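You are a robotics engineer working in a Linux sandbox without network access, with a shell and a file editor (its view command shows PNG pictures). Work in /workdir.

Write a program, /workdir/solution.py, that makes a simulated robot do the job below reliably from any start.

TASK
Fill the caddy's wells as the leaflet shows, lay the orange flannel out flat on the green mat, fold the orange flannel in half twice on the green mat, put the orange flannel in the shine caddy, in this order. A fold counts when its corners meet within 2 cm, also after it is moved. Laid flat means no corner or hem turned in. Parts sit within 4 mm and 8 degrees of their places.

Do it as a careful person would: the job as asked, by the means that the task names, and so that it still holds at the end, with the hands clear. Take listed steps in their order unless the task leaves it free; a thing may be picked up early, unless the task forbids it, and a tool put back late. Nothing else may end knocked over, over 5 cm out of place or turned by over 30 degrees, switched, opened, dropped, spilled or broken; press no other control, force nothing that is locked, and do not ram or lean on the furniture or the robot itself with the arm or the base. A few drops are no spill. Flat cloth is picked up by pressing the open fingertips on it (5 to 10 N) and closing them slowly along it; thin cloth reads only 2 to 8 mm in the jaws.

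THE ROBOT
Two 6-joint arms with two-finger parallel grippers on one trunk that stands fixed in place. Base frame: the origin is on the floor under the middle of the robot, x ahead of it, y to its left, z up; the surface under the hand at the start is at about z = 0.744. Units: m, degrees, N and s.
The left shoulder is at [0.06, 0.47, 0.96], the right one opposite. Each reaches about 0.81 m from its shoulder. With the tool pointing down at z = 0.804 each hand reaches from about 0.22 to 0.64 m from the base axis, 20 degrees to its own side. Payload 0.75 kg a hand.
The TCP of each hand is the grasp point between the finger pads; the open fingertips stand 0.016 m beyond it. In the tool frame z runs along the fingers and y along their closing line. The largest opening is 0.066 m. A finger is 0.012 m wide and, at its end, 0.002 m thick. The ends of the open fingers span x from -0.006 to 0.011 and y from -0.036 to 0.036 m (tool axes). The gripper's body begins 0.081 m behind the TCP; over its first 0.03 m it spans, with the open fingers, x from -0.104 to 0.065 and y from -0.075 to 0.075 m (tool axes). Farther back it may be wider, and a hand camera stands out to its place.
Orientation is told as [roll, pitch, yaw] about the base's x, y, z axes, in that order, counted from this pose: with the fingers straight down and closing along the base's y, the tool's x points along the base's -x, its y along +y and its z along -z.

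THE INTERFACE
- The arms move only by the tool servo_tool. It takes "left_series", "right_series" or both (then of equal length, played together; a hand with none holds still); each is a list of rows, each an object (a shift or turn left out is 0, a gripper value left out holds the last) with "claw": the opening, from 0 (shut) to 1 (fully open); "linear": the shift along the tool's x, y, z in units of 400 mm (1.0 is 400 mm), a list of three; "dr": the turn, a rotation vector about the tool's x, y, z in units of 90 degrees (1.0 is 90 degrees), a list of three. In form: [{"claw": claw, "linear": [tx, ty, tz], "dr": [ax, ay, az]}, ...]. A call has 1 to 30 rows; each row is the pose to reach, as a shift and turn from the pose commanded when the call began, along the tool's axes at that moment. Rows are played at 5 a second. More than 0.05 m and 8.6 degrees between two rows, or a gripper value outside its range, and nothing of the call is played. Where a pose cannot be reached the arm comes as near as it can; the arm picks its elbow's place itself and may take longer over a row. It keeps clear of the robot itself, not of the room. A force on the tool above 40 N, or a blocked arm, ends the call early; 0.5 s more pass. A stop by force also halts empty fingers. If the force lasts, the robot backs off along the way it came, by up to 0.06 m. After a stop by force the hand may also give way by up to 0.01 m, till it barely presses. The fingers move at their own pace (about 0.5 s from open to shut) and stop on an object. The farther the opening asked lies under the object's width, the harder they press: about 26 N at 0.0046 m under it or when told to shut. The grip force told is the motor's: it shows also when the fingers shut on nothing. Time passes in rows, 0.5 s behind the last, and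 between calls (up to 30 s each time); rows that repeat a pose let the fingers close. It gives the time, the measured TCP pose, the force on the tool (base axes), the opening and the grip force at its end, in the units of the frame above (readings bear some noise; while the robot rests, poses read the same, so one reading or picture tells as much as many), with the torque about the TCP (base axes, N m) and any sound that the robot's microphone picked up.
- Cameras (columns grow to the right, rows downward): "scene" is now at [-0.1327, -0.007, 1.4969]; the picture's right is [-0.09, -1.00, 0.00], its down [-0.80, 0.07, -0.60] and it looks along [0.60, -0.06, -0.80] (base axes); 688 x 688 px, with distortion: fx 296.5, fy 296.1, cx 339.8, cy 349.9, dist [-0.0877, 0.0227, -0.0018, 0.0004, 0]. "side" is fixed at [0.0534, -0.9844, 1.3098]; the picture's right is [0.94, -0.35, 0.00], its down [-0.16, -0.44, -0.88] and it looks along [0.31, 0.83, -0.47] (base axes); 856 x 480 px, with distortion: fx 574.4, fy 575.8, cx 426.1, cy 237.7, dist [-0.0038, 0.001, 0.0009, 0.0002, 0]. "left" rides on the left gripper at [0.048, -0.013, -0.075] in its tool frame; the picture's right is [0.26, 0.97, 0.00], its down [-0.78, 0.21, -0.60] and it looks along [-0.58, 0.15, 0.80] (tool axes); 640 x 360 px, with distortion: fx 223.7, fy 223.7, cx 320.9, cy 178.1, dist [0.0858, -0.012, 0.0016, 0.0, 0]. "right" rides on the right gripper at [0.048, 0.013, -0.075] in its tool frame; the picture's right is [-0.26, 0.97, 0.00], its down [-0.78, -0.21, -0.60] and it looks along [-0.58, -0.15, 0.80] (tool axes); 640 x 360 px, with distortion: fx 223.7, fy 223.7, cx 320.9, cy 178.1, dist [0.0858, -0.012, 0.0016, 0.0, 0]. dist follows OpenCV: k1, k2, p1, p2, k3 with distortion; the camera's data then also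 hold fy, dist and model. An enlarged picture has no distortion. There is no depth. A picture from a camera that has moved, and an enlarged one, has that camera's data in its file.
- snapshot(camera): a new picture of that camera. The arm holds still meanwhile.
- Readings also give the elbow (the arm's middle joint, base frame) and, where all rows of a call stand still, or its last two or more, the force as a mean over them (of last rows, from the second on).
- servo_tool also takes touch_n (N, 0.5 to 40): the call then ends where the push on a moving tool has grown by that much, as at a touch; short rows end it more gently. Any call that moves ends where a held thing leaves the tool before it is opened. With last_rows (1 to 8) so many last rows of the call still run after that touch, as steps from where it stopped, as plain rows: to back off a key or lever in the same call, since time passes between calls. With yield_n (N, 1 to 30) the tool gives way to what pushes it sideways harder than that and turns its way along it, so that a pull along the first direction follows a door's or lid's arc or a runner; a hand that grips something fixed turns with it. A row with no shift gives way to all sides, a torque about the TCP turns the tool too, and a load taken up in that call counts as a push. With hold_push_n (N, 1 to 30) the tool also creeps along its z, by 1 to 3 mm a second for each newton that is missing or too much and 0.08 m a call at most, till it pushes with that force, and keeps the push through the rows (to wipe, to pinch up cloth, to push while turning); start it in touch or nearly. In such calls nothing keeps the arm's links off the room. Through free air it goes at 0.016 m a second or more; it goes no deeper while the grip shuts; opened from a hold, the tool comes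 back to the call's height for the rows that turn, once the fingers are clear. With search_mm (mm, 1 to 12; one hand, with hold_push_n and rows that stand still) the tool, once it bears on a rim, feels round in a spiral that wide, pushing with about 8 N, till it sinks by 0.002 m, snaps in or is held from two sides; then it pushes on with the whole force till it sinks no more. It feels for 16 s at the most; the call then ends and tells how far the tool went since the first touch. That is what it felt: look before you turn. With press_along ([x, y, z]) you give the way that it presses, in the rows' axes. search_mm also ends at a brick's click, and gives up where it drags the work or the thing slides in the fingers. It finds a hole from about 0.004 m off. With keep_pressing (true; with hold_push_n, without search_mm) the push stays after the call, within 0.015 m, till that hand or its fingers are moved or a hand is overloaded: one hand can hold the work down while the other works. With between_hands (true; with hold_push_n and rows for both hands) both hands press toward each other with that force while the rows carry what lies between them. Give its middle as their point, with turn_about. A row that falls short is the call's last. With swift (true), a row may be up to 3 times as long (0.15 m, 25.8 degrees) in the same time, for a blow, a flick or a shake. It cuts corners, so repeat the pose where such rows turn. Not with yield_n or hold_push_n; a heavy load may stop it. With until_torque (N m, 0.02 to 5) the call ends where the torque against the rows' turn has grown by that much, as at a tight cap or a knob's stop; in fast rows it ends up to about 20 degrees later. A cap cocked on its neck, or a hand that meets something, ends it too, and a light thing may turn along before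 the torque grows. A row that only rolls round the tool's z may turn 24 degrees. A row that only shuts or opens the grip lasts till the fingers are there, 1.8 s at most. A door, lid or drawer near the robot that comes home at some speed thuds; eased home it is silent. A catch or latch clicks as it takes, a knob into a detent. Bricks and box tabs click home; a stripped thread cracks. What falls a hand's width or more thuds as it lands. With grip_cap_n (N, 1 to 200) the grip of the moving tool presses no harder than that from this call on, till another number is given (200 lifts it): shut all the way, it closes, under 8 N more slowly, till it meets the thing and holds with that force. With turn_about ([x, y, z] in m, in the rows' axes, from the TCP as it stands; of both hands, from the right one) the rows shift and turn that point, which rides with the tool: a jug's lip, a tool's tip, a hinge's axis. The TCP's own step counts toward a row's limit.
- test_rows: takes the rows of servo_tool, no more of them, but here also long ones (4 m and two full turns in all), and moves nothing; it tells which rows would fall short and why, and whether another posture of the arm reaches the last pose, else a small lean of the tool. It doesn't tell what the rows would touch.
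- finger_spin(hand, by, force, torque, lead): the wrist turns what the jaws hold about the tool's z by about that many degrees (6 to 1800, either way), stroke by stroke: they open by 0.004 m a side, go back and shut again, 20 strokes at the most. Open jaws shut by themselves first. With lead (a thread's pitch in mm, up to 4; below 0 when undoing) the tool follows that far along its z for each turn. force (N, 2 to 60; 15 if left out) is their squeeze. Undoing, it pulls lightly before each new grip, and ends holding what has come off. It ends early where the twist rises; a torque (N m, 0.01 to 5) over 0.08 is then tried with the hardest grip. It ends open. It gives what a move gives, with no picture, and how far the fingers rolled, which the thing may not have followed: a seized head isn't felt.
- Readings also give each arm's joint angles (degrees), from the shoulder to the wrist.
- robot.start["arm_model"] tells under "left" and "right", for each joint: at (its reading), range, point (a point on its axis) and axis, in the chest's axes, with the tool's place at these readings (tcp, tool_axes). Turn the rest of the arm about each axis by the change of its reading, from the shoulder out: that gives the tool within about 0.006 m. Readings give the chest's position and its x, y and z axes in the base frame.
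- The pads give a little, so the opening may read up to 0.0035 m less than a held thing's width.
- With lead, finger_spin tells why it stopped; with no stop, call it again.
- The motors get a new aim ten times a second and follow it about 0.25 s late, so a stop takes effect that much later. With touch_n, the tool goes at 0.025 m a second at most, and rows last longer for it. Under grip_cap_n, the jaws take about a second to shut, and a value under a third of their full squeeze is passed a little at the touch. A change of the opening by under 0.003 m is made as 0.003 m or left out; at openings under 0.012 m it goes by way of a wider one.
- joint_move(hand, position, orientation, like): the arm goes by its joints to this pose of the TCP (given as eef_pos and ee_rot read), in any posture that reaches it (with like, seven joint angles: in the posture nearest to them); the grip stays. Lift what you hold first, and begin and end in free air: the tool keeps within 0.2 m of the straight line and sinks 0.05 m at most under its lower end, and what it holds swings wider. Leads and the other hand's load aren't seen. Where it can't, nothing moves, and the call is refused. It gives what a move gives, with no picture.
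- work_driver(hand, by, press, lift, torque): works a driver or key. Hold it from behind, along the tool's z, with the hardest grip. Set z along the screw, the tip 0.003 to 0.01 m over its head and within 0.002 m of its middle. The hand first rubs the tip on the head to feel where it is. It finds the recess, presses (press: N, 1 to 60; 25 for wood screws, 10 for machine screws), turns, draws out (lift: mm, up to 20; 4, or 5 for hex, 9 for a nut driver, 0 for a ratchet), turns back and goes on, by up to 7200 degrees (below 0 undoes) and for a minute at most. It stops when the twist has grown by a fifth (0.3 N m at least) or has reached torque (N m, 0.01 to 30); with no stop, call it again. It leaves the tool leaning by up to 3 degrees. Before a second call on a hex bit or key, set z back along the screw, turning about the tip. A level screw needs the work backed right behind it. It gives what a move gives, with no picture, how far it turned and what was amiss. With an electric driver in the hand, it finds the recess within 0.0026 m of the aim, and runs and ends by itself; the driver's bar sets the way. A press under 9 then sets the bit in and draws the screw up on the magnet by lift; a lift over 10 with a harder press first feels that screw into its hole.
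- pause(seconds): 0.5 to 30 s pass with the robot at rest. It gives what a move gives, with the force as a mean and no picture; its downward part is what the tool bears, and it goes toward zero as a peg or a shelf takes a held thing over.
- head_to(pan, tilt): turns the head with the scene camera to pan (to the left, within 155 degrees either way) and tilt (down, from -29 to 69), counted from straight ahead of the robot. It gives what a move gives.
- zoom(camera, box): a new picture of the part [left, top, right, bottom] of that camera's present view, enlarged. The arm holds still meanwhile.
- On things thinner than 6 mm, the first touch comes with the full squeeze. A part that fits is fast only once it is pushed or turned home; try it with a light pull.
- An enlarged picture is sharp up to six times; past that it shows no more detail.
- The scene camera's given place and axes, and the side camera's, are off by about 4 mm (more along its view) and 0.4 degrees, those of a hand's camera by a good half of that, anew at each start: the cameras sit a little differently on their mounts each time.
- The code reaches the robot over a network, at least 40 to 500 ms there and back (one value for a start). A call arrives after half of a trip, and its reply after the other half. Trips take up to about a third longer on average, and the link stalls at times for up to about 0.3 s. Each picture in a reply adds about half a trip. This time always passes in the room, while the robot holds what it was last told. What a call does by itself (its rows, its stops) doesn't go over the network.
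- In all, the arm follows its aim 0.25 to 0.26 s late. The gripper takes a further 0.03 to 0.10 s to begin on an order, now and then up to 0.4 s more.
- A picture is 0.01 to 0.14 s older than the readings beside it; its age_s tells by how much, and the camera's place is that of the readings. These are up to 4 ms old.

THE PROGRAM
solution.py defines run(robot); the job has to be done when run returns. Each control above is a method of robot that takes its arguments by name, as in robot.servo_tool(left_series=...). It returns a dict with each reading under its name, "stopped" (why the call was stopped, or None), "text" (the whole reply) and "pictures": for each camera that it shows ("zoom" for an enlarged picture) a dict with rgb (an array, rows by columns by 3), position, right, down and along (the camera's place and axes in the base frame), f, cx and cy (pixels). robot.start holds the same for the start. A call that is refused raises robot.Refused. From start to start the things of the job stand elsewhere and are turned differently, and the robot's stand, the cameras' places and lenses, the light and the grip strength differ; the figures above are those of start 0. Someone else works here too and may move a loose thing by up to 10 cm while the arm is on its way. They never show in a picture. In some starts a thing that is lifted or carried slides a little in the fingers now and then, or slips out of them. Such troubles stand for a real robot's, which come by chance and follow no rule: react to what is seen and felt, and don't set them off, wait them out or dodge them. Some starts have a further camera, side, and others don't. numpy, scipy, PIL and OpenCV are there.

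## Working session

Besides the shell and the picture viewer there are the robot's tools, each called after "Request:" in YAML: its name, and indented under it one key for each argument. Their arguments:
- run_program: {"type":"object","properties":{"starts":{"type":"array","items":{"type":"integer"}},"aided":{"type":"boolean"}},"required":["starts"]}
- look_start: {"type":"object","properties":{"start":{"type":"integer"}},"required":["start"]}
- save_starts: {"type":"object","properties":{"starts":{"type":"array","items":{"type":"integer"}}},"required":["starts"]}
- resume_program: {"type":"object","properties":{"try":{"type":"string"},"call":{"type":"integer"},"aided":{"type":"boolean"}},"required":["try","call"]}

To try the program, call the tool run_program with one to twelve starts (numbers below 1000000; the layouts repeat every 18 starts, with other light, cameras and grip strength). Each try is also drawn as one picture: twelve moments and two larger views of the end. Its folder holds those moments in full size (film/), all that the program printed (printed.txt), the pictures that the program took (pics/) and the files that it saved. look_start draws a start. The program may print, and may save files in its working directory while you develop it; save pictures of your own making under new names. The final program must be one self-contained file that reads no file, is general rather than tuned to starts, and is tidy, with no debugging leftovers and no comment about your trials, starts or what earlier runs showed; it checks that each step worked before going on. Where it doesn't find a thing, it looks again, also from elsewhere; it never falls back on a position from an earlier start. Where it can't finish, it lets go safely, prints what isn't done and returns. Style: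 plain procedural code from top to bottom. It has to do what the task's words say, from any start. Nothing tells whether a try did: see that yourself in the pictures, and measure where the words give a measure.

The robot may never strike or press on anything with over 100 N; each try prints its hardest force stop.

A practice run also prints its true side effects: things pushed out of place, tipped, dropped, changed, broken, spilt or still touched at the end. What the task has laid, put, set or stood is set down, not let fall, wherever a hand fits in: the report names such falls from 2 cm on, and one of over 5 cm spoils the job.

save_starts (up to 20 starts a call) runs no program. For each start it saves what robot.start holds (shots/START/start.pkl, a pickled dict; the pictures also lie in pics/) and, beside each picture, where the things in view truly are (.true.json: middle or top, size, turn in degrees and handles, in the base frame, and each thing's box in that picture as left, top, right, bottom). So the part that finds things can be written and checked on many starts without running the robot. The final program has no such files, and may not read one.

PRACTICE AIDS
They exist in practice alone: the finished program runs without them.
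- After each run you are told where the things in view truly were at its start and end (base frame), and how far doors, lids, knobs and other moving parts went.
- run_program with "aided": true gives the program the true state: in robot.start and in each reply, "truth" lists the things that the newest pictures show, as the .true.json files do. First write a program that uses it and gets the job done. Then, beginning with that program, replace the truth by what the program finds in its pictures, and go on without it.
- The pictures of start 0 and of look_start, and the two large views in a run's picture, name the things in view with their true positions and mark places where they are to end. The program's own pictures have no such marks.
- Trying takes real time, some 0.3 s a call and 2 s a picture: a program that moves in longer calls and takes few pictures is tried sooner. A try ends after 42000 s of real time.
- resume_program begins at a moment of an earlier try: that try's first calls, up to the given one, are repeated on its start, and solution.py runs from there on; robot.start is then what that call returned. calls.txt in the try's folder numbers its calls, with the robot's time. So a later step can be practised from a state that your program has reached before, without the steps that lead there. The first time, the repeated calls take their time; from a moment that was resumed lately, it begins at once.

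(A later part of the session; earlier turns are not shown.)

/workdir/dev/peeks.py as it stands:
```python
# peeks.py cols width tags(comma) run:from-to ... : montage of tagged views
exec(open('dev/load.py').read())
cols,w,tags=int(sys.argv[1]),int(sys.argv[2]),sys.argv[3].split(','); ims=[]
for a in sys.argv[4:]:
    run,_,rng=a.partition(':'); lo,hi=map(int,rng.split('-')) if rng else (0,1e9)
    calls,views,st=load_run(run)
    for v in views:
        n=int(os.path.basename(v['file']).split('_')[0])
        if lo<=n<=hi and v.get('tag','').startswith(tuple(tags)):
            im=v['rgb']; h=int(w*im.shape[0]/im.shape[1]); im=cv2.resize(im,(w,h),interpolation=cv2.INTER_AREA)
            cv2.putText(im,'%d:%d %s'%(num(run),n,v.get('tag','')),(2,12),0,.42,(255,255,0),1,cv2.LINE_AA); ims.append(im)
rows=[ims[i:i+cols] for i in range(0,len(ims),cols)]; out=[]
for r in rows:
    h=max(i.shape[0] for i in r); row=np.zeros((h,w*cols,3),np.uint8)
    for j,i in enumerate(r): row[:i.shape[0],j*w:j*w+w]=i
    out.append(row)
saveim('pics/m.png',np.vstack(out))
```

Request:
run_program:
  starts: [1,3,5,7,9,12,14,16,20,24,26,31]
  aided: true

```text
start 1: the program ran to its end; ended at 618 s after 420 calls; force stops 0; side effects: none; picture: runs/108_start1/film.png
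truly, at the start (base frame, m): wax tin middle [0.344, 0.299, 0.753], turned -88.0 degrees; dauber middle [0.312, 0.089, 0.779], turned -42.0 degrees; cream jar middle [0.4, 0.086, 0.764], turned -93.0 degrees; edge dye bottle middle [0.374, 0.156, 0.777], turned -101.0 degrees; orange flannel middle [0.636, 0.19, 0.753], its own corners [[0.668, 0.173, 0.741], [0.637, 0.086, 0.741], [0.622, 0.079, 0.749], [0.544, 0.26, 0.741]], 37% lying open; green mat top [0.495, -0.135, 0.744], turned -90.0 degrees; caddy top [0.525, -0.46, 0.746], turned -90.0 degrees; shine caddy middle [0.485, -0.46, 0.756], turned -90.0 degrees; leaflet middle [0.767, -0.334, 0.873], turned -96.0 degrees
truly, at the end (base frame, m): wax tin middle [0.381, -0.377, 0.759], turned -154.0 degrees; dauber middle [0.381, -0.44, 0.785], turned -168.0 degrees; cream jar middle [0.381, -0.497, 0.77], turned 132.0 degrees; edge dye bottle middle [0.382, -0.555, 0.783], turned 126.0 degrees; orange flannel middle [0.442, -0.01, 0.748], its own corners [[0.499, 0.061, 0.754], [0.501, 0.061, 0.751], [0.504, 0.063, 0.746], [0.487, 0.053, 0.752]], 27% lying open; green mat top [0.495, -0.135, 0.744], turned -90.0 degrees; caddy top [0.525, -0.46, 0.746], turned -90.0 degrees; dark heel lift middle [0.394, 0.623, 0.761], turned 0.0 degrees; rubber top piece middle [0.394, 0.535, 0.762], turned 0.0 degrees; steel shank middle [0.43, 0.473, 0.76], turned 0.0 degrees; dark heel lift middle [0.494, 0.623, 0.761], turned 0.0 degrees; leather sole middle [0.495, 0.723, 0.768], turned 0.0 degrees; cork filler middle [0.497, 0.536, 0.76], turned 0.0 degrees; parts board middle [0.495, 0.615, 0.756], turned -90.0 degrees; shine caddy middle [0.485, -0.46, 0.756], turned -90.0 degrees; heel dowel middle [0.523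, 0.475, 0.769], turned 0.0 degrees

start 3: the program ran to its end; ended at 593 s after 406 calls; force stops 0; side effects: none; picture: runs/108_start3/film.png
truly, at the start (base frame, m): wax tin middle [0.38, 0.354, 0.753], turned -11.0 degrees; dauber middle [0.336, 0.139, 0.779], turned -23.0 degrees; cream jar middle [0.301, 0.279, 0.764], turned 109.0 degrees; edge dye bottle middle [0.296, 0.374, 0.777], turned -120.0 degrees; orange flannel middle [0.579, 0.285, 0.755], its own corners [[0.613, 0.268, 0.741], [0.58, 0.194, 0.741], [0.61, 0.187, 0.741], [0.486, 0.32, 0.741]], 35% lying open; green mat top [0.445, -0.085, 0.744], turned -90.0 degrees; caddy top [0.475, -0.41, 0.746], turned -90.0 degrees; steel shank middle [0.38, 0.523, 0.76], turned 0.0 degrees; heel dowel middle [0.473, 0.525, 0.769], turned 0.0 degrees; heel dowel middle [0.518, 0.525, 0.769], turned 0.0 degrees; rubber top piece middle [0.344, 0.585, 0.762], turned 0.0 degrees; cork filler middle [0.447, 0.586, 0.76], turned 0.0 degrees; toe plate middle [0.541, 0.585, 0.761], turned 0.0 degrees
truly, at the end (base frame, m): wax tin middle [0.332, -0.326, 0.759], turned -86.0 degrees; dauber middle [0.331, -0.39, 0.785], turned -29.0 degrees; cream jar middle [0.332, -0.447, 0.77], turned -38.0 degrees; edge dye bottle middle [0.331, -0.505, 0.783], turned 75.0 degrees; orange flannel middle [0.453, -0.028, 0.749], its own corners [[0.52, 0.046, 0.75], [0.516, 0.039, 0.75], [0.511, 0.038, 0.745], [0.518, 0.016, 0.757]], 26% lying open; green mat top [0.445, -0.085, 0.744], turned -90.0 degrees; caddy top [0.475, -0.41, 0.746], turned -90.0 degrees; rubber top piece middle [0.344, 0.585, 0.762], turned 0.0 degrees; dark heel lift middle [0.344, 0.673, 0.761], turned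 0.0 degrees; steel shank middle [0.38, 0.523, 0.76], turned 0.0 degrees; cork filler middle [0.447, 0.586, 0.76], turned 0.0 degrees; dark heel lift middle [0.444, 0.673, 0.761], turned 0.0 degrees; parts board middle [0.445, 0.665, 0.756], turned -90.0 degrees; heel dowel middle [0.473, 0.525, 0.769], turned 0.0 degrees; leather sole middle [0.445, 0.773, 0.768], turned 0.0 degrees; heel dowel middle [0.518, 0.525, 0.769], turned 0.0 degrees

start 5: the program ran to its end; ended at 621 s after 421 calls; force stops 0; side effects: none; picture: runs/108_start5/film.png
truly, at the start (base frame, m): wax tin middle [0.352, 0.513, 0.753], turned 90.0 degrees; dauber middle [0.337, 0.302, 0.779], turned -141.0 degrees; cream jar middle [0.345, 0.402, 0.764], turned -33.0 degrees; edge dye bottle middle [0.435, 0.313, 0.777], turned 137.0 degrees; orange flannel middle [0.593, 0.403, 0.756], its own corners [[0.616, 0.38, 0.741], [0.583, 0.298, 0.741], [0.624, 0.305, 0.742], [0.514, 0.458, 0.741]], 32% lying open; green mat top [0.445, 0.065, 0.744], turned -90.0 degrees; caddy top [0.475, -0.26, 0.746], turned -90.0 degrees; shine caddy middle [0.435, -0.26, 0.756], turned -90.0 degrees; steel shank middle [0.38, 0.673, 0.76], turned 0.0 degrees; heel dowel middle [0.473, 0.675, 0.769], turned 0.0 degrees; heel dowel middle [0.518, 0.675, 0.769], turned 0.0 degrees
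truly, at the end (base frame, m): wax tin middle [0.332, -0.176, 0.759], turned 13.0 degrees; dauber middle [0.328, -0.24, 0.785], turned -163.0 degrees; cream jar middle [0.327, -0.297, 0.77], turned -79.0 degrees; edge dye bottle middle [0.329, -0.354, 0.783], turned 118.0 degrees; orange flannel middle [0.466, -0.027, 0.748], its own corners [[0.529, 0.048, 0.757], [0.525, 0.048, 0.749], [0.521, 0.045, 0.745], [0.527, 0.017, 0.757]], 27% lying open; green mat top [0.445, 0.065, 0.744], turned -90.0 degrees; caddy top [0.472, -0.261, 0.746], turned -91.0 degrees; steel shank middle [0.38, 0.673, 0.76], turned 0.0 degrees; rubber top piece middle [0.344, 0.735, 0.762], turned 0.0 degrees; heel dowel middle [0.473, 0.675, 0.769], turned 0.0 degrees; cork filler middle [0.447, 0.736, 0.76], turned 0.0 degrees; dark heel lift middle [0.344, 0.823, 0.761], turned 0.0 degrees; toe half middle [0.478, -0.698, 0.761], turned 0.0 degrees; heel dowel middle [0.518, 0.675, 0.769], turned 0.0 degrees; toe half middle [0.477, -0.782, 0.761], turned 0.0 degrees; dark heel lift middle [0.444, 0.823, 0.761], turned 0.0 degrees

start 7: the program ran to its end; ended at 636 s after 427 calls; force stops 0; side effects: none; picture: runs/108_start7/film.png
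truly, at the start (base frame, m): wax tin middle [0.327, 0.327, 0.753], turned 171.0 degrees; dauber middle [0.307, 0.157, 0.779], turned -72.0 degrees; cream jar middle [0.402, 0.125, 0.764], turned -127.0 degrees; edge dye bottle middle [0.305, 0.067, 0.777], turned -38.0 degrees; orange flannel middle [0.548, 0.2, 0.755], its own corners [[0.584, 0.195, 0.741], [0.605, 0.104, 0.741], [0.622, 0.14, 0.743], [0.471, 0.199, 0.741]], 32% lying open; green mat top [0.445, -0.135, 0.744], turned -90.0 degrees; caddy top [0.475, -0.46, 0.746], turned -90.0 degrees; shine caddy middle [0.435, -0.46, 0.756], turned -90.0 degrees; leaflet middle [0.724, -0.276, 0.873], turned -93.0 degrees
truly, at the end (base frame, m): wax tin middle [0.331, -0.377, 0.759], turned 93.0 degrees; dauber middle [0.329, -0.44, 0.785], turned -82.0 degrees; cream jar middle [0.33, -0.496, 0.77], turned 83.0 degrees; edge dye bottle middle [0.329, -0.554, 0.783], turned -168.0 degrees; orange flannel middle [0.466, -0.042, 0.749], its own corners [[0.539, 0.036, 0.747], [0.432, -0.089, 0.753], [0.527, 0.014, 0.745], [0.524, 0.035, 0.751]], 27% lying open; green mat top [0.445, -0.135, 0.744], turned -90.0 degrees; caddy top [0.473, -0.46, 0.746], turned -90.0 degrees; dark heel lift middle [0.344, 0.623, 0.761], turned 0.0 degrees; rubber top piece middle [0.344, 0.535, 0.762], turned 0.0 degrees; dark heel lift middle [0.444, 0.623, 0.761], turned 0.0 degrees; steel shank middle [0.38, 0.473, 0.76], turned 0.0 degrees; cork filler middle [0.447, 0.536, 0.76], turned 0.0 degrees; leather sole middle [0.445, 0.723, 0.768], turned 0.0 degrees; parts board middle [0.445, 0.615, 0.756], turned -90.0 degrees; heel dowel middle [0.473, 0.475, 0.769], turned 0.0 degrees; shine caddy middle [0.433, -0.46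, 0.756], turned -90.0 degrees

start 9: the program ran to its end; ended at 751 s after 450 calls; force stops 0; side effects: none; picture: runs/108_start9/film.png
truly, at the start (base frame, m): wax tin middle [0.348, 0.399, 0.753], turned 103.0 degrees; dauber middle [0.3, 0.301, 0.779], turned 110.0 degrees; cream jar middle [0.374, 0.479, 0.764], turned -29.0 degrees; edge dye bottle middle [0.424, 0.316, 0.777], turned 65.0 degrees; orange flannel middle [0.589, 0.411, 0.756], its own corners [[0.614, 0.402, 0.741], [0.597, 0.319, 0.741], [0.643, 0.329, 0.742], [0.491, 0.436, 0.741]], 34% lying open; green mat top [0.445, 0.065, 0.744], turned -90.0 degrees; caddy top [0.475, -0.26, 0.746], turned -90.0 degrees; shine caddy middle [0.435, -0.26, 0.756], turned -90.0 degrees; steel shank middle [0.38, 0.673, 0.76], turned 0.0 degrees; heel dowel middle [0.473, 0.675, 0.769], turned 0.0 degrees; heel dowel middle [0.518, 0.675, 0.769], turned 0.0 degrees; rubber top piece middle [0.344, 0.735, 0.762], turned 0.0 degrees
truly, at the end (base frame, m): wax tin middle [0.356, -0.167, 0.759], turned 2.0 degrees; dauber middle [0.353, -0.231, 0.785], turned 96.0 degrees; cream jar middle [0.35, -0.288, 0.77], turned -102.0 degrees; edge dye bottle middle [0.349, -0.346, 0.783], turned 37.0 degrees; orange flannel middle [0.465, -0.005, 0.749], its own corners [[0.525, 0.06, 0.755], [0.53, 0.058, 0.746], [0.529, 0.059, 0.747], [0.535, 0.055, 0.748]], 25% lying open; green mat top [0.445, 0.065, 0.744], turned -90.0 degrees; caddy top [0.496, -0.256, 0.746], turned -92.0 degrees; steel shank middle [0.38, 0.673, 0.76], turned 0.0 degrees; rubber top piece middle [0.344, 0.735, 0.762], turned 0.0 degrees; heel dowel middle [0.473, 0.675, 0.769], turned 0.0 degrees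; cork filler middle [0.447, 0.736, 0.76], turned 0.0 degrees; dark heel lift middle [0.344, 0.823, 0.761], turned 0.0 degrees; toe half middle [0.478, -0.698, 0.761], turned 0.0 degrees; heel dowel middle [0.518, 0.675, 0.769], turned 0.0 degrees; toe half middle [0.477, -0.782, 0.761], turned 0.0 degrees; dark heel lift middle [0.444, 0.823, 0.761], turned 0.0 degrees

start 12: the program ran to its end; ended at 848 s after 487 calls; force stops 0; side effects: none; picture: runs/108_start12/film.png
truly, at the start (base frame, m): wax tin middle [0.24, 0.217, 0.753], turned 143.0 degrees; dauber middle [0.265, 0.424, 0.779], turned 169.0 degrees; cream jar middle [0.317, 0.267, 0.764], turned -90.0 degrees; edge dye bottle middle [0.333, 0.174, 0.777], turned -100.0 degrees; orange flannel middle [0.496, 0.279, 0.756], its own corners [[0.525, 0.268, 0.741], [0.498, 0.177, 0.741], [0.547, 0.194, 0.744], [0.43, 0.31, 0.741]], 29% lying open; green mat top [0.395, -0.085, 0.744], turned -90.0 degrees; caddy top [0.425, -0.41, 0.746], turned -90.0 degrees; steel shank middle [0.33, 0.523, 0.76], turned 0.0 degrees; heel dowel middle [0.423, 0.525, 0.769], turned 0.0 degrees; heel dowel middle [0.468, 0.525, 0.769], turned 0.0 degrees; cork filler middle [0.397, 0.586, 0.76], turned 0.0 degrees; rubber top piece middle [0.294, 0.585, 0.762], turned 0.0 degrees
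truly, at the end (base frame, m): wax tin middle [0.269, -0.326, 0.759], turned 19.0 degrees; dauber middle [0.269, -0.389, 0.785], turned 131.0 degrees; cream jar middle [0.27, -0.447, 0.77], turned 111.0 degrees; edge dye bottle middle [0.27, -0.503, 0.783], turned 121.0 degrees; orange flannel middle [0.462, 0.0, 0.749], its own corners [[0.534, 0.064, 0.747], [0.514, 0.076, 0.755], [0.526, 0.061, 0.747], [0.5, 0.038, 0.747]], 27% lying open; green mat top [0.395, -0.085, 0.744], turned -90.0 degrees; caddy top [0.413, -0.408, 0.746], turned -90.0 degrees; rubber top piece middle [0.294, 0.585, 0.762], turned 0.0 degrees; dark heel lift middle [0.294, 0.673, 0.761], turned 0.0 degrees; dark heel lift middle [0.394, 0.673, 0.761], turned 0.0 degrees; cork filler middle [0.397, 0.586, 0.76], turned 0.0 degrees; steel shank middle [0.33, 0.523, 0.76], turned 0.0 degrees; parts board middle [0.395, 0.665, 0.756], turned -90.0 degrees; heel dowel middle [0.423, 0.525, 0.769], turned 0.0 degrees; leather sole middle [0.395, 0.773, 0.768], turned 0.0 degrees; heel dowel middle [0.468, 0.525, 0.769], turned 0.0 degrees

start 14: the program ran to its end; ended at 573 s after 367 calls; force stops 0; side effects: none; picture: runs/108_start14/film.png
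truly, at the start (base frame, m): wax tin middle [0.238, 0.553, 0.753], turned 164.0 degrees; dauber middle [0.225, 0.315, 0.779], turned -136.0 degrees; cream jar middle [0.325, 0.525, 0.764], turned -42.0 degrees; edge dye bottle middle [0.285, 0.388, 0.777], turned -92.0 degrees; orange flannel middle [0.476, 0.44, 0.755], its own corners [[0.515, 0.427, 0.741], [0.477, 0.344, 0.741], [0.482, 0.336, 0.743], [0.403, 0.479, 0.742]], 37% lying open; green mat top [0.345, 0.065, 0.744], turned -90.0 degrees; caddy top [0.375, -0.26, 0.746], turned -90.0 degrees; shine caddy middle [0.335, -0.26, 0.756], turned -90.0 degrees; leaflet middle [0.627, -0.01, 0.873], turned -94.0 degrees; heel dowel middle [0.372, 0.675, 0.769], turned 0.0 degrees; heel dowel middle [0.417, 0.675, 0.769], turned 0.0 degrees; steel shank middle [0.28, 0.673, 0.76], turned 0.0 degrees; cork filler middle [0.347, 0.736, 0.76], turned 0.0 degrees
truly, at the end (base frame, m): wax tin middle [0.23, -0.179, 0.759], turned -14.0 degrees; dauber middle [0.23, -0.241, 0.785], turned 49.0 degrees; cream jar middle [0.231, -0.298, 0.77], turned 129.0 degrees; edge dye bottle middle [0.23, -0.356, 0.783], turned -59.0 degrees; orange flannel middle [0.451, 0.056, 0.748], its own corners [[0.489, -0.084, 0.766], [0.498, -0.081, 0.749], [0.526, 0.183, 0.745], [0.531, 0.174, 0.757]], 48% lying open; green mat top [0.345, 0.065, 0.744], turned -90.0 degrees; caddy top [0.374, -0.26, 0.746], turned -90.0 degrees; steel shank middle [0.28, 0.673, 0.76], turned 0.0 degrees; heel dowel middle [0.372, 0.675, 0.769], turned 0.0 degrees; rubber top piece middle [0.244, 0.735, 0.762], turned 0.0 degrees; heel dowel middle [0.417, 0.675, 0.769], turned 0.0 degrees; cork filler middle [0.347, 0.736, 0.76], turned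 0.0 degrees; toe half middle [0.378, -0.698, 0.761], turned 0.0 degrees; toe plate middle [0.441, 0.735, 0.761], turned 0.0 degrees; toe half middle [0.378, -0.782, 0.761], turned 0.0 degrees; dark heel lift middle [0.244, 0.823, 0.761], turned 0.0 degrees
<run_path>.Trouble: the flannel's hem is out of reach

start 16: the program ran to its end; ended at 722 s after 448 calls; force stops 2, the hardest at 42 N; side effects: none; picture: runs/108_start16/film.png
truly, at the start (base frame, m): wax tin middle [0.326, 0.432, 0.753], turned -46.0 degrees; dauber middle [0.463, 0.463, 0.779], turned -102.0 degrees; cream jar middle [0.451, 0.294, 0.764], turned 157.0 degrees; edge dye bottle middle [0.341, 0.328, 0.777], turned 33.0 degrees; orange flannel middle [0.623, 0.375, 0.757], its own corners [[0.663, 0.368, 0.741], [0.658, 0.281, 0.741], [0.696, 0.303, 0.743], [0.518, 0.397, 0.741]], 30% lying open; green mat top [0.495, 0.015, 0.744], turned -90.0 degrees; caddy top [0.525, -0.31, 0.746], turned -90.0 degrees; steel shank middle [0.43, 0.623, 0.76], turned 0.0 degrees; shine caddy middle [0.485, -0.31, 0.756], turned -90.0 degrees
truly, at the end (base frame, m): wax tin middle [0.383, -0.225, 0.759], turned -144.0 degrees; dauber middle [0.383, -0.288, 0.785], turned -145.0 degrees; cream jar middle [0.383, -0.346, 0.77], turned 140.0 degrees; edge dye bottle middle [0.382, -0.403, 0.783], turned 25.0 degrees; orange flannel middle [0.5, 0.0, 0.747], its own corners [[0.626, 0.136, 0.762], [0.383, 0.113, 0.764], [0.365, -0.139, 0.752], [0.635, -0.13, 0.755]], 95% lying open; green mat top [0.495, 0.015, 0.744], turned -90.0 degrees; caddy top [0.527, -0.309, 0.746], turned -90.0 degrees; rubber top piece middle [0.394, 0.685, 0.762], turned 0.0 degrees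; steel shank middle [0.43, 0.623, 0.76], turned 0.0 degrees; dark heel lift middle [0.394, 0.773, 0.761], turned 0.0 degrees; cork filler middle [0.497, 0.686, 0.76], turned 0.0 degrees; heel dowel middle [0.523, 0.625, 0.769], turned 0.0 degrees; dark heel lift middle [0.494, 0.773, 0.761], turned 0.0 degrees; toe half middle [0.528, -0.748, 0.761], turned 0.0 degrees; parts board middle [0.495, 0.765, 0.756], turned -90.0 degrees; heel dowel middle [0.568, 0.625, 0.769], turned 0.0 degrees
<run_path>.Trouble: the flannel would not lie flat

start 20: the program ran to its end; ended at 692 s after 398 calls; force stops 0; side effects: none; picture: runs/108_start20/film.png
truly, at the start (base frame, m): wax tin middle [0.357, 0.349, 0.753], turned 146.0 degrees; dauber middle [0.269, 0.063, 0.779], turned -17.0 degrees; cream jar middle [0.381, 0.215, 0.764], turned -94.0 degrees; edge dye bottle middle [0.36, 0.147, 0.777], turned 86.0 degrees; orange flannel middle [0.531, 0.164, 0.755], its own corners [[0.561, 0.152, 0.741], [0.532, 0.056, 0.741], [0.546, 0.065, 0.743], [0.446, 0.223, 0.741]], 37% lying open; green mat top [0.445, -0.135, 0.744], turned -90.0 degrees; caddy top [0.475, -0.46, 0.746], turned -90.0 degrees; shine caddy middle [0.435, -0.46, 0.756], turned -90.0 degrees; leaflet middle [0.737, -0.318, 0.873], turned -89.0 degrees; steel shank middle [0.38, 0.473, 0.76], turned 0.0 degrees; heel dowel middle [0.473, 0.475, 0.769], turned 0.0 degrees
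truly, at the end (base frame, m): wax tin middle [0.33, -0.375, 0.759], turned 52.0 degrees; dauber middle [0.328, -0.44, 0.785], turned -135.0 degrees; cream jar middle [0.328, -0.497, 0.77], turned 36.0 degrees; edge dye bottle middle [0.327, -0.555, 0.783], turned -56.0 degrees; orange flannel middle [0.457, -0.02, 0.748], its own corners [[0.525, 0.045, 0.754], [0.523, 0.044, 0.747], [0.524, 0.042, 0.745], [0.509, 0.053, 0.752]], 26% lying open; green mat top [0.445, -0.135, 0.744], turned -90.0 degrees; caddy top [0.472, -0.461, 0.746], turned -90.0 degrees; dark heel lift middle [0.344, 0.623, 0.761], turned 0.0 degrees; rubber top piece middle [0.344, 0.535, 0.762], turned 0.0 degrees; dark heel lift middle [0.444, 0.623, 0.761], turned 0.0 degrees; steel shank middle [0.38, 0.473, 0.76], turned 0.0 degrees; cork filler middle [0.447, 0.536, 0.76], turned 0.0 degrees; leather sole middle [0.445, 0.723, 0.768], turned 0.0 degrees; parts board middle [0.445, 0.615, 0.756], turned -90.0 degrees; heel dowel middle [0.473, 0.475, 0.769], turned 0.0 degrees; shine caddy middle [0.432, -0.46, 0.756], turned -90.0 degrees

start 24: the program ran to its end; ended at 678 s after 387 calls; force stops 0; side effects: none; picture: runs/108_start24/film.png
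truly, at the start (base frame, m): wax tin middle [0.394, 0.424, 0.753], turned 115.0 degrees; dauber middle [0.274, 0.415, 0.779], turned 19.0 degrees; cream jar middle [0.302, 0.221, 0.764], turned 175.0 degrees; edge dye bottle middle [0.315, 0.492, 0.777], turned -34.0 degrees; orange flannel middle [0.558, 0.342, 0.756], its own corners [[0.584, 0.334, 0.741], [0.557, 0.244, 0.741], [0.604, 0.265, 0.744], [0.483, 0.371, 0.741]], 31% lying open; green mat top [0.445, -0.035, 0.744], turned -90.0 degrees; caddy top [0.475, -0.36, 0.746], turned -90.0 degrees; heel dowel middle [0.473, 0.575, 0.769], turned 0.0 degrees; steel shank middle [0.38, 0.573, 0.76], turned 0.0 degrees; heel dowel middle [0.518, 0.575, 0.769], turned 0.0 degrees; cork filler middle [0.447, 0.636, 0.76], turned 0.0 degrees; rubber top piece middle [0.344, 0.635, 0.762], turned 0.0 degrees; toe plate middle [0.541, 0.635, 0.761], turned 0.0 degrees; dark heel lift middle [0.444, 0.723, 0.761], turned 0.0 degrees; dark heel lift middle [0.344, 0.723, 0.761], turned 0.0 degrees; parts board middle [0.445, 0.715, 0.756], turned -90.0 degrees
truly, at the end (base frame, m): wax tin middle [0.332, -0.278, 0.759], turned 35.0 degrees; dauber middle [0.332, -0.343, 0.785], turned -53.0 degrees; cream jar middle [0.333, -0.4, 0.77], turned 27.0 degrees; edge dye bottle middle [0.333, -0.456, 0.783], turned 125.0 degrees; orange flannel middle [0.465, 0.009, 0.749], its own corners [[0.498, 0.089, 0.749], [0.533, 0.071, 0.746], [0.512, 0.091, 0.747], [0.528, 0.074, 0.745]], 27% lying open; green mat top [0.445, -0.035, 0.744], turned -90.0 degrees; caddy top [0.477, -0.362, 0.746], turned -90.0 degrees; rubber top piece middle [0.344, 0.635, 0.762], turned 0.0 degrees; steel shank middle [0.38, 0.573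, 0.76], turned 0.0 degrees; dark heel lift middle [0.344, 0.723, 0.761], turned 0.0 degrees; cork filler middle [0.447, 0.636, 0.76], turned 0.0 degrees; heel dowel middle [0.473, 0.575, 0.769], turned 0.0 degrees; dark heel lift middle [0.444, 0.723, 0.761], turned 0.0 degrees; parts board middle [0.445, 0.715, 0.756], turned -90.0 degrees; heel dowel middle [0.518, 0.575, 0.769], turned 0.0 degrees; toe plate middle [0.541, 0.635, 0.761], turned 0.0 degrees

start 26: the program ran to its end; ended at 778 s after 502 calls; force stops 0; side effects: none; picture: runs/108_start26/film.png
truly, at the start (base frame, m): wax tin middle [0.316, 0.468, 0.753], turned -174.0 degrees; dauber middle [0.309, 0.185, 0.779], turned -164.0 degrees; cream jar middle [0.394, 0.195, 0.764], turned 44.0 degrees; edge dye bottle middle [0.406, 0.272, 0.777], turned 138.0 degrees; orange flannel middle [0.556, 0.331, 0.755], its own corners [[0.589, 0.317, 0.741], [0.557, 0.23, 0.743], [0.543, 0.22, 0.741], [0.475, 0.381, 0.741]], 39% lying open; green mat top [0.445, -0.035, 0.744], turned -90.0 degrees; caddy top [0.475, -0.36, 0.746], turned -90.0 degrees
truly, at the end (base frame, m): wax tin middle [0.331, -0.274, 0.759], turned 92.0 degrees; dauber middle [0.331, -0.338, 0.785], turned -172.0 degrees; cream jar middle [0.33, -0.394, 0.77], turned -93.0 degrees; edge dye bottle middle [0.329, -0.453, 0.783], turned 37.0 degrees; orange flannel middle [0.47, -0.003, 0.748], its own corners [[0.525, 0.065, 0.755], [0.538, 0.06, 0.752], [0.539, 0.06, 0.751], [0.541, 0.05, 0.745]], 27% lying open; green mat top [0.445, -0.035, 0.744], turned -90.0 degrees; caddy top [0.475, -0.359, 0.746], turned -91.0 degrees; rubber top piece middle [0.344, 0.635, 0.762], turned 0.0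 degrees; steel shank middle [0.38, 0.573, 0.76], turned 0.0 degrees; dark heel lift middle [0.344, 0.723, 0.761], turned 0.0 degrees; cork filler middle [0.447, 0.636, 0.76], turned 0.0 degrees; heel dowel middle [0.472, 0.575, 0.769], turned 0.0 degrees; dark heel lift middle [0.444, 0.723, 0.761], turned 0.0 degrees; parts board middle [0.445, 0.715, 0.756], turned -90.0 degrees; heel dowel middle [0.517, 0.575, 0.769], turned 0.0 degrees; leather sole middle [0.445, 0.823, 0.768], turned 0.0 degrees

start 31: the program ran to its end; ended at 615 s after 370 calls; force stops 0; side effects: none; picture: runs/108_start31/film.png
truly, at the start (base frame, m): wax tin middle [0.392, 0.175, 0.753], turned -165.0 degrees; dauber middle [0.297, 0.221, 0.779], turned -165.0 degrees; cream jar middle [0.405, 0.387, 0.764], turned 174.0 degrees; edge dye bottle middle [0.305, 0.151, 0.777], turned 132.0 degrees; orange flannel middle [0.583, 0.25, 0.759], its own corners [[0.606, 0.224, 0.741], [0.567, 0.163, 0.763], [0.607, 0.157, 0.741], [0.512, 0.289, 0.741]], 28% lying open; green mat top [0.445, -0.085, 0.744], turned -90.0 degrees; caddy top [0.475, -0.41, 0.746], turned -90.0 degrees; heel dowel middle [0.472, 0.525, 0.769], turned 0.0 degrees; heel dowel middle [0.517, 0.525, 0.769], turned 0.0 degrees; steel shank middle [0.38, 0.523, 0.76], turned 0.0 degrees; cork filler middle [0.447, 0.586, 0.76], turned 0.0 degrees; rubber top piece middle [0.344, 0.585, 0.762], turned 0.0 degrees; toe plate middle [0.541, 0.585, 0.761], turned 0.0 degrees; shine caddy middle [0.435, -0.41, 0.756], turned -90.0 degrees
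truly, at the end (base frame, m): wax tin middle [0.33, -0.328, 0.759], turned 129.0 degrees; dauber middle [0.329, -0.392, 0.785], turned -155.0 degrees; cream jar middle [0.328, -0.45, 0.77], turned -4.0 degrees; edge dye bottle middle [0.329, -0.507, 0.783], turned 1.0 degrees; orange flannel middle [0.454, -0.044, 0.746], its own corners [[0.332, 0.101, 0.755], [0.312, -0.173, 0.745], [0.587, -0.187, 0.747], [0.54, 0.033, 0.746]], 96% lying open; green mat top [0.445, -0.085, 0.744], turned -90.0 degrees; caddy top [0.471, -0.412, 0.746], turned -90.0 degrees; rubber top piece middle [0.344, 0.585, 0.762], turned 0.0 degrees; dark heel lift middle [0.344, 0.673, 0.761], turned 0.0 degrees; steel shank middle [0.38, 0.523, 0.76], turned 0.0 degrees; cork filler middle [0.447, 0.586, 0.76], turned 0.0 degrees; dark heel lift middle [0.444, 0.673, 0.761], turned 0.0 degrees; parts board middle [0.445, 0.665, 0.756], turned -90.0 degrees; heel dowel middle [0.472, 0.525, 0.769], turned 0.0 degrees; leather sole middle [0.445, 0.773, 0.768], turned 0.0 degrees; heel dowel middle [0.517, 0.525, 0.769], turned 0.0 degrees
<run_path>.Trouble: the flannel would not lie flat
```

```bash
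cd /workdir
python3 dev/t82.py runs/108_start{1,3,5,7,9,12,14,20,24,26} | sed 's/ l\[.*//' | cut -c1-120 | grep -v "taut\|end  "; python3 dev/peeks.py 10 190 "look first_fold,look ironed,look drawn,look second_fold,look crimped" runs/108_start{1,3,5,7,9,12,20,24,26,14}
```

```text
== runs/108_start1
     flat far L (589  12 23) R (606 -238 14) near L (343  41  8) R (340 -232  5)
 315 laid        L (-11  14 29) A (518  15 23)  R (-20   4 13) A (526 -242 14)
 320 first_fold  L (-26  12 28) A (521  18 22)  R (-30   3 16) A (526 -242 14) 
 334 opened      L (  3  -2  9) A (531  32  9)  R ( -5   5 15) A (534 -240  6) 
 347 ironed      L (  3  -1  7) A (528  37  6)  R ( -2   5 11) A (531 -240  7) 
 363 drawn       L ( -1   1  7) A (333  39  5)  R ( -5  -2 11) A (605  35  7) 
 384 laid        (507  62  7) ( -4  -3 11) (-35 -20 37) (-34 -27 24) max 50
 392 second_fold (503  66  4) ( -4  -3  9) ( -4  -6 15) (-22 -18  9) max 29 
 406 opened      (501  61  4) ( -4  -3  9) ( -2  -5 11) (-17 -11  9) max 21 
 420 crimped     (504  63  2) ( -3  -2  7) ( -5  -2 10) (-17 -10  8) max 21 
== runs/108_start3
     flat far L (556  83 17) R (578 -182 10) near L (299  92  1) R (307 -181  3)
 298 laid        L ( -3  -2 14) A (506  79 11)  R (-24  -1 13) A (525 -191 11)
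 303 first_fold  L ( 14  -3 15) A (511  79  2)  R (-14  -3 19) A (529 -191  4) 
 317 opened      L ( 18  -3 14) A (510  81  2)  R ( -7  -3 15) A (527 -190  2) 
 332 ironed      L ( 23  -1  7) A (501  80 11)  R ( -1  -3 10) A (524 -193  1) 
 347 drawn       L (  6  23 11) A (289  34 11)  R (  4  -1 10) A (563  38  1) 
 368 laid        (520  41  1) (  4  -1  9) (-28  -4 22) (-26 -22 11) max 37
 376 second_fold (520  41  1) (  4   0  6) ( 10   6 12) ( -8 -23 20) max 35 
 390 opened      (518  38  1) (  5   0  6) ( 11   5 12) (  3 -22 16) max 28 
 406 crimped     (511  38  1) (  5   1  6) (  9   8  6) (  7 -22 13) max 31 
== runs/108_start5
     flat far L (566 127 20) R (567 -124 13) near L (327 173  9) R (302 -98  4)
 319 laid        L (-20   2 21) A (511 153  4)  R (-16   1 13) A (524 -114 14)
 324 first_fold  L (-27   1 24) A (509 152  9)  R (-23  -1 15) A (523 -114 14) 
 338 opened      L ( 18   1  1) A (507 156  3)  R (  0   1 16) A (532 -113  3) 
 351 ironed      L ( 29   2  1) A (493 155  2)  R (  2  -1 11) A (528 -116  1) 
 366 drawn       L (  3  28  1) A (296  48  3)  R (  2   1 11) A (569  44  1) 
 385 laid        (521  48  1) (  1   3  9) (-22   3 11) (-21 -35 20) max 45
 391 second_fold (521  49  1) (  2   3  6) (  7   3 16) (  0 -37 15) max 41 
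 405 opened      (521  45  1) (  3   3  6) (  8   3 16) (  8 -28 15) max 33 
 421 crimped     (521  45  1) (  4   3  5) (  8   3 13) (  6 -28 13) max 32 
== runs/108_start7
     flat far L (587  39  1) R (588 -234 13) near L (314  37  3) R (321 -230  1)
 322 laid        L (-29   6 20) A (533  38  1)  R ( -5   8 13) A (518 -237 12)
 327 first_fold  L (-49 -15 34) A (533  38  1)  R (-14  10 14) A (519 -236 11) 
 341 opened      L ( 34 -28  1) A (529  39  1)  R ( 16   8 12) A (523 -234  2) 
 356 ironed      L ( 25  -8  1) A (531  37  1)  R ( 15   6 12) A (529 -238  3) 
 372 drawn       L ( 10  29  0) A (300  17  1)  R ( -6  15 12) A (575  18  3) 
 391 laid        (527  14  3) ( -5  19 12) (-34  13 12) (-94 -105 10) max 153
 397 second_fold (527  13  2) ( -4  21  7) (  7  16 22) (-103 -101 10) max 161 
 411 opened      (523  14  2) ( -4  22  5) ( 13  20 15) (-101 -101 10) max 166 
 427 crimped     (527  14  1) ( -3  21  7) ( 12  22  3) (-95 -103  9) max 165 
== runs/108_start9
     flat far L (568 171  1) R (573 -98 13) near L (298 162  2) R (305 -112  1)
 349 laid        L (-26   1 12) A (528 174  1)  R (-21  -1 10) A (517 -97 13)
 354 first_fold  L (-39   2  6) A (528 174  2)  R (-33  -2  5) A (517 -97 13) 
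 366 opened      L (-19  -7 15) A (528 171  1)  R ( -2   2 15) A (516 -101  9) 
 379 ironed      L (-20  -8 16) A (524 174  1)  R ( -2   2 14) A (516 -101 10) 
 395 drawn       L (  7 -21 16) A (299  63  1)  R ( -2  -1 14) A (574  51 10) 
 414 laid        (530  61  5) ( -1   0  7) (-28 -16 28) (-28  -3 13) max 40
 420 second_fold (530  60  6) ( -1   0  9) (  1  -8 14) (-17   3 13) max 21 
 434 opened      (527  59  3) ( -1   0  5) (  5  -4  5) ( -5   0 15) max 15 
 450 crimped     (530  58  2) ( -1   1  3) (  5  -3  4) ( -5   2 11) max 13 
== runs/108_start12
     flat far L (570  69 15) R (566 -205 12) near L (305  82  1) R (303 -185 15)
 387 laid        L (-16   2  6) A (528  61 16)  R (-26  24  9) A (533 -214 12)
 392 first_fold  L (-25   4 13) A (536  60 13)  R (-28  27 14) A (533 -214 12) 
 406 opened      L ( -5   1 16) A (535  60  9)  R (-19  25  2) A (536 -212  9) 
 419 ironed      L (  0   2 10) A (536  60  4)  R (-18  26  2) A (531 -215  9) 
 434 drawn       L ( -4  -2 11) A (303  58  6)  R (-26 -18  2) A (572  55  9) 
 453 laid        (542  55  2) (-28 -18  2) (-25   2 34) (-39  -7 13) max 41
 459 second_fold (529  68  5) (-26 -22  2) (  7   0 10) (-33  -7 26) max 44 
 473 opened      (529  61  5) (-27 -22  2) (  8   1  7) (-18  13 18) max 42 
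 487 crimped     (526  61  3) (-26 -23  3) (  8   3  3) (-12  15 11) max 43 
== runs/108_start14
     flat far L (522 179 10) R (521 -86 19) near L (254 155 18) R (260 -95 14)
 362 laid        L (-39  -1 20) A (525 183  4)  R (-12  -8 10) A (488 -79 16)
 367 first_fold  L (  5  -9 13) A (526 183  1)  R ( -9  -3 22) A (498 -81  5) 
== runs/108_start20
     flat far L (580   9 23) R (581 -250 13) near L (325  35  9) R (315 -239  6)
 290 laid        L (-10  -4 31) A (502  10 23)  R (-36  13  4) A (527 -253 14)
 295 first_fold  L (  4   1 10) A (514  17  8)  R (-18   8 22) A (528 -253 12) 
 309 opened      L (  4   1  6) A (509  17  5)  R ( -1   3 12) A (530 -252  8) 
 324 ironed      L (  0   3  4) A (508  20  2)  R (  1   2  6) A (526 -252  3) 
 339 drawn       L ( -2   0  4) A (298  39  2)  R ( -2   2  6) A (567  34  3) 
 360 laid        (524  47  1) ( -1   1  5) (-30   0 33) (-29   1 20) max 44
 368 second_fold (524  47  1) ( -1   1  5) (  1   1 10) (-19   5 12) max 23 
 382 opened      (520  42  1) ( -1   2  3) (  1   2  8) (-17   7 10) max 20 
 398 crimped     (524  42  1) ( -1   2  3) (  1   3 10) (-15  11  8) max 20 
== runs/108_start24
     flat far L (602 118 10) R (596 -144 11) near L (331 123  3) R (323 -153  1)
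 286 laid        L (-43  -3  8) A (529 143  7)  R (-18   4  9) A (511 -132 13)
 291 first_fold  L (-58   0  7) A (530 141  8)  R (-29   3  5) A (513 -132 10) 
 305 opened      L (-21   4 18) A (524 139  9)  R (  5   7 18) A (512 -129  4) 
 318 ironed      L (-22   5 18) A (525 140  7)  R (  8   9  9) A (512 -132  3) 
 333 drawn       L ( -6 -22 18) A (307  66  8)  R ( -8   7  9) A (577  56  3) 
 351 laid        (528  71  3) (-16  17  6) (-24 -24 37) (-29   4 12) max 52
 357 second_fold (528  71  1) (-16  17  5) (  5  -3  1) (-36  12 10) max 45 
 371 opened      (523  73  1) (-17  16  3) (  6  -4  2) (-28  13  5) max 38 
 387 crimped     (528  74  1) (-16  17  3) (  5  -3  2) (-30  15  5) max 39 
== runs/108_start26
     flat far L (584 134  5) R (582 -132  3) near L (315 137  3) R (307 -141  1)
 400 laid        L (-22   7 17) A (546 125  6)  R (-17   1 14) A (513 -140  3)
 405 first_fold  L ( -2   5 12) A (546 126  2)  R (  4   1 17) A (513 -141  2) 
 419 opened      L ( -1   5  4) A (543 127  1)  R ( 12   2 11) A (511 -138  1) 
 432 ironed      L ( -3   3  3) A (538 132  1)  R (  9   2 12) A (509 -141  1) 
 447 drawn       L ( -4  -5  3) A (301  62  1)  R ( -3   8 13) A (573  43  1) 
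 466 laid        (538  52  2) ( -4   8 13) (-35  11 35) (-35  15 12) max 49
 472 second_fold (539  52  1) ( -3  10  9) ( -2  10 11) (-30  13 13) max 35 
 486 opened      (535  53  1) ( -3  11  7) ( -2  10  9) (-15  14 11) max 23 
 502 crimped     (541  50  1) ( -2  10  7) ( -3  10  8) (-16  15 11) max 24 
```

View /workdir/pics/m.png

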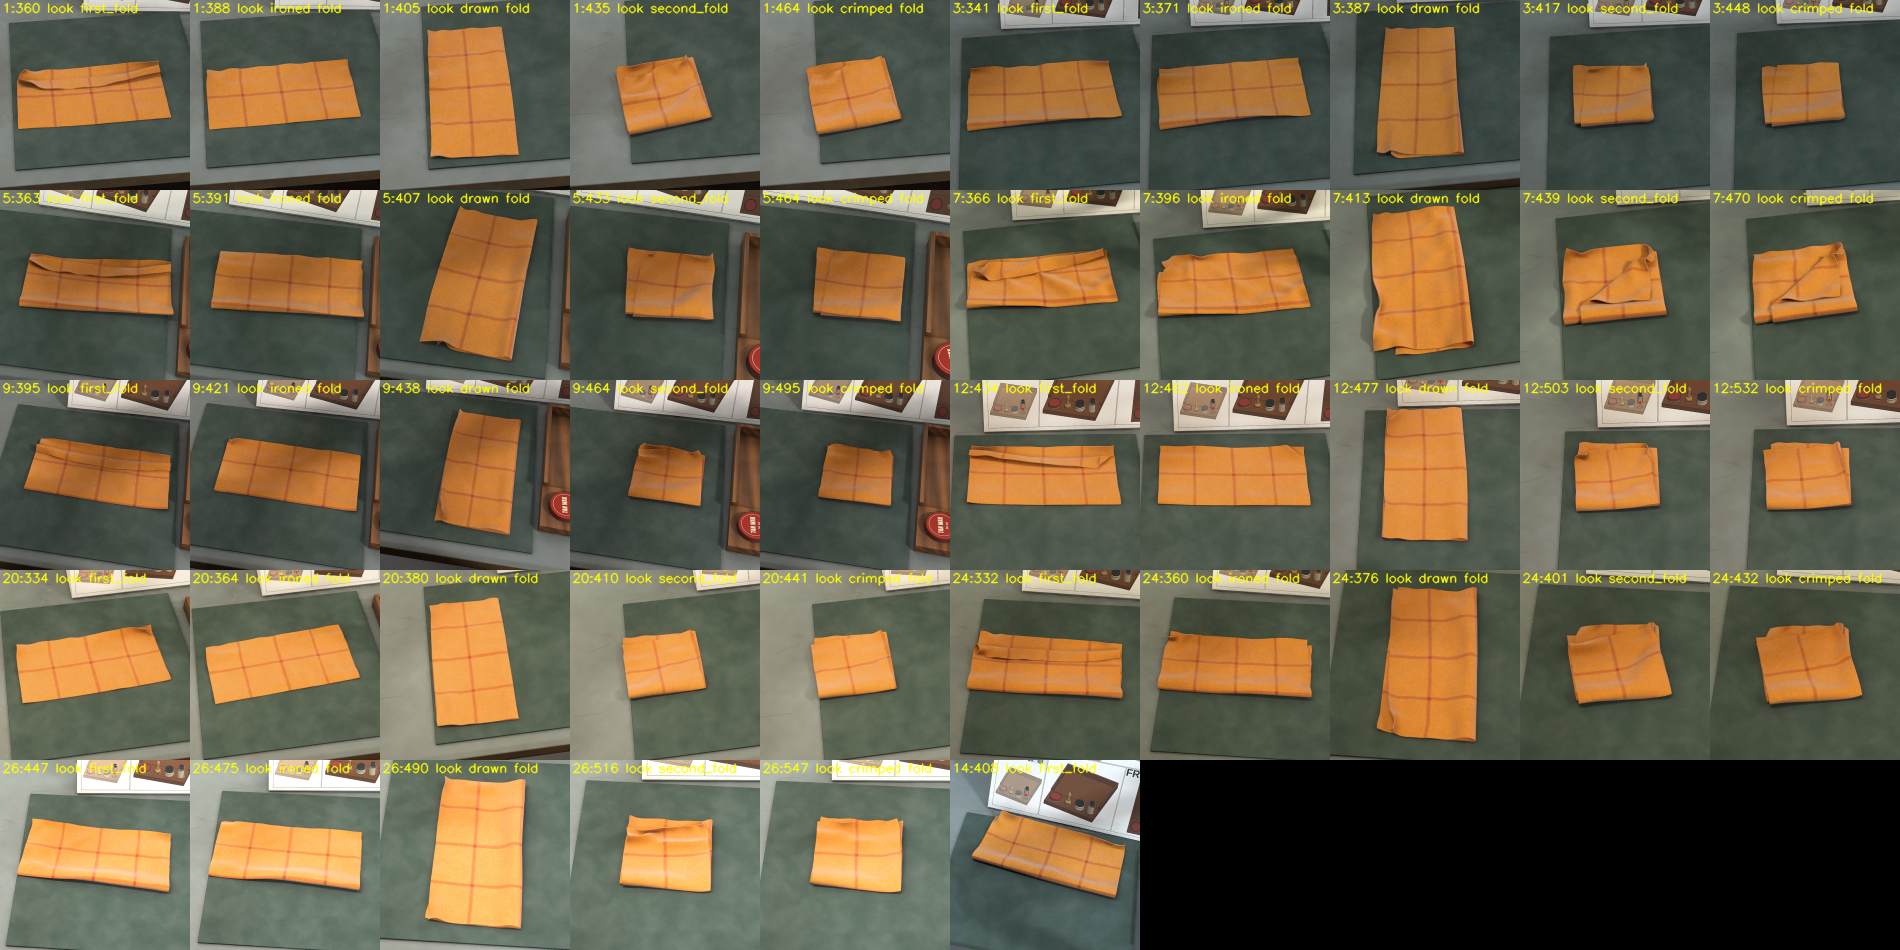

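```bash
cd /workdir && for s in 1 3 5 7 9 12 20 24 26; do echo "== $s"; python3 dev/t82.py runs/108_start$s | sed -n '3,4p' | sed 's/miss \[[^]]*\]//g;s/lean ..//g' | cut -c6-130; grep -E "TAUT|FOLD LINE|DOUBLED" runs/108_start$s/log.txt | head -4 | cut -d' ' -f3- | sed 's/guess.*//' | tr '\n' ' '; echo; done; python3 dev/peeks.py 6 310 "look taut,look laid" runs/108_start3:290-345 runs/108_start5:300-365 runs/108_start7:300-367 runs/108_start24:280-333 runs/108_start1:300-361 runs/108_start26:400-448
```

```text
== 1
taut        L (-229  16 31) A (506  16 22)  R (-239   5 20) A (514 -240 14) 
laid        L (-11  14 29) A (518  15 23)  R (-20   4 13) A (526 -242 14) l[505  22]   r[ 507 -228]  
TAUT before [ 0.6185 -0.1007  0.0141] after [ 0.526  -0.1009  0.0226]  FOLD LINE [ 0.3895 -0.1039  0.0068] lengths [117. 116.] DOUBLED [0.074 0.073 0.073] DOUBLED [0.073 0.073 0.072] 
== 3
taut        L (-233  13 21) A (505  76 17)  R (-245  12 21) A (517 -192 12) 
laid        L ( -3  -2 14) A (506  79 11)  R (-24  -1 13) A (525 -191 11) l[505  70]   r[ 503 -180]  
TAUT before [ 0.5813 -0.0414  0.0485] after [ 0.525  -0.0513  0.0125]  FOLD LINE [ 0.3882 -0.0549  0.0007] lengths [116. 116.] DOUBLED [0.073 0.067 0.065] DOUBLED [0.073 0.068 0.064] 
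== 5
taut        L (-208  21 31) A (485 134 20)  R (-239   3 21) A (514 -115 14) 
laid        L (-20   2 21) A (511 153  4)  R (-16   1 13) A (524 -114 14) l[490 144]   r[ 507 -105]  
TAUT before [ 0.5873  0.0105 -0.031 ] after [0.5218 0.0224 0.0676]  FOLD LINE [0.3863 0.0114 0.0695] lengths [108. 117.] DOUBLED [0.078 0.068 0.065] DOUBLED [0.075 0.069 0.064] 
== 7
taut        L (-242   8 30) A (524  38  1)  R (-242   7 19) A (521 -236 13) 
laid        L (-29   6 20) A (533  38  1)  R ( -5   8 13) A (518 -237 12) l[499  31]   r[ 507 -217]  
TAUT before [ 0.5925 -0.0922  0.0288] after [ 0.5266 -0.093   0.0116]  FOLD LINE [ 0.3878 -0.0961  0.0327] lengths [113. 117.] DOUBLED [0.018 0.079 0.018] DOUBLED [0.082 0.081 0.084] 
== 9
taut        L (-245  -3 20) A (524 174  2)  R (-241  -3 19) A (520 -98 14) 
laid        L (-26   1 12) A (528 174  1)  R (-21  -1 10) A (517 -97 13) l[497 166]   r[492 -86]  
TAUT before [0.5766 0.0369 0.0469] after [0.528  0.0379 0.0059]  FOLD LINE [ 0.3832  0.0421 -0.017 ] lengths [112. 109.] DOUBLED [0.078 0.078 0.079] DOUBLED [0.077 0.079 0.078] 
== 12
taut        L (-239   6 20) A (518  63 15)  R (-240  28 16) A (519 -212 12) 
laid        L (-16   2  6) A (528  61 16)  R (-26  24  9) A (533 -214 12) l[507  60]   r[ 502 -194]  
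TAUT before [ 0.5778 -0.0636 -0.0213] after [ 0.528  -0.0694 -0.0032]  FOLD LINE [ 0.3895 -0.0649 -0.0305] lengths [118. 115.] DOUBLED [0.073 0.071 0.073] DOUBLED [0.072 0.071 0.071] 
== 20
taut        L (-229  -3 39) A (500  10 23)  R (-252  14  9) A (515 -253 13) 
laid        L (-10  -4 31) A (502  10 23)  R (-36  13  4) A (527 -253 14) l[496  11]   r[ 505 -240]  
TAUT before [ 0.6003 -0.113  -0.0419] after [ 0.5252 -0.1136  0.0077]  FOLD LINE [ 0.3866 -0.1191  0.0394] lengths [112. 116.] DOUBLED [0.074 0.073 0.073] DOUBLED [0.073 0.073 0.072] 
== 24
taut        L (-232 -20 21) A (516 140  8)  R (-244 -17 20) A (524 -131 11) 
laid        L (-43  -3  8) A (529 143  7)  R (-18   4  9) A (511 -132 13) l[478 131]   r[ 486 -120]  
TAUT before [ 0.5956 -0.0134  0.0271] after [0.5184 0.0033 0.0662]  FOLD LINE [0.3775 0.0021 0.0285] lengths [102. 107.] DOUBLED [0.071 0.069 0.069] DOUBLED [0.072 0.069 0.068] 
== 26
taut        L (-259   7 25) A (535 128  5)  R (-247   4 18) A (524 -140  3) 
laid        L (-22   7 17) A (546 125  6)  R (-17   1 14) A (513 -140  3) l[523 126]   r[ 493 -126]  
TAUT before [ 0.5838  0.0026 -0.0373] after [ 0.531  -0.0035 -0.0693]  FOLD LINE [ 0.3909  0.0139 -0.1155] lengths [125. 111.] DOUBLED [0.072 0.07  0.072] DOUBLED [0.073 0.07  0.069] 
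```

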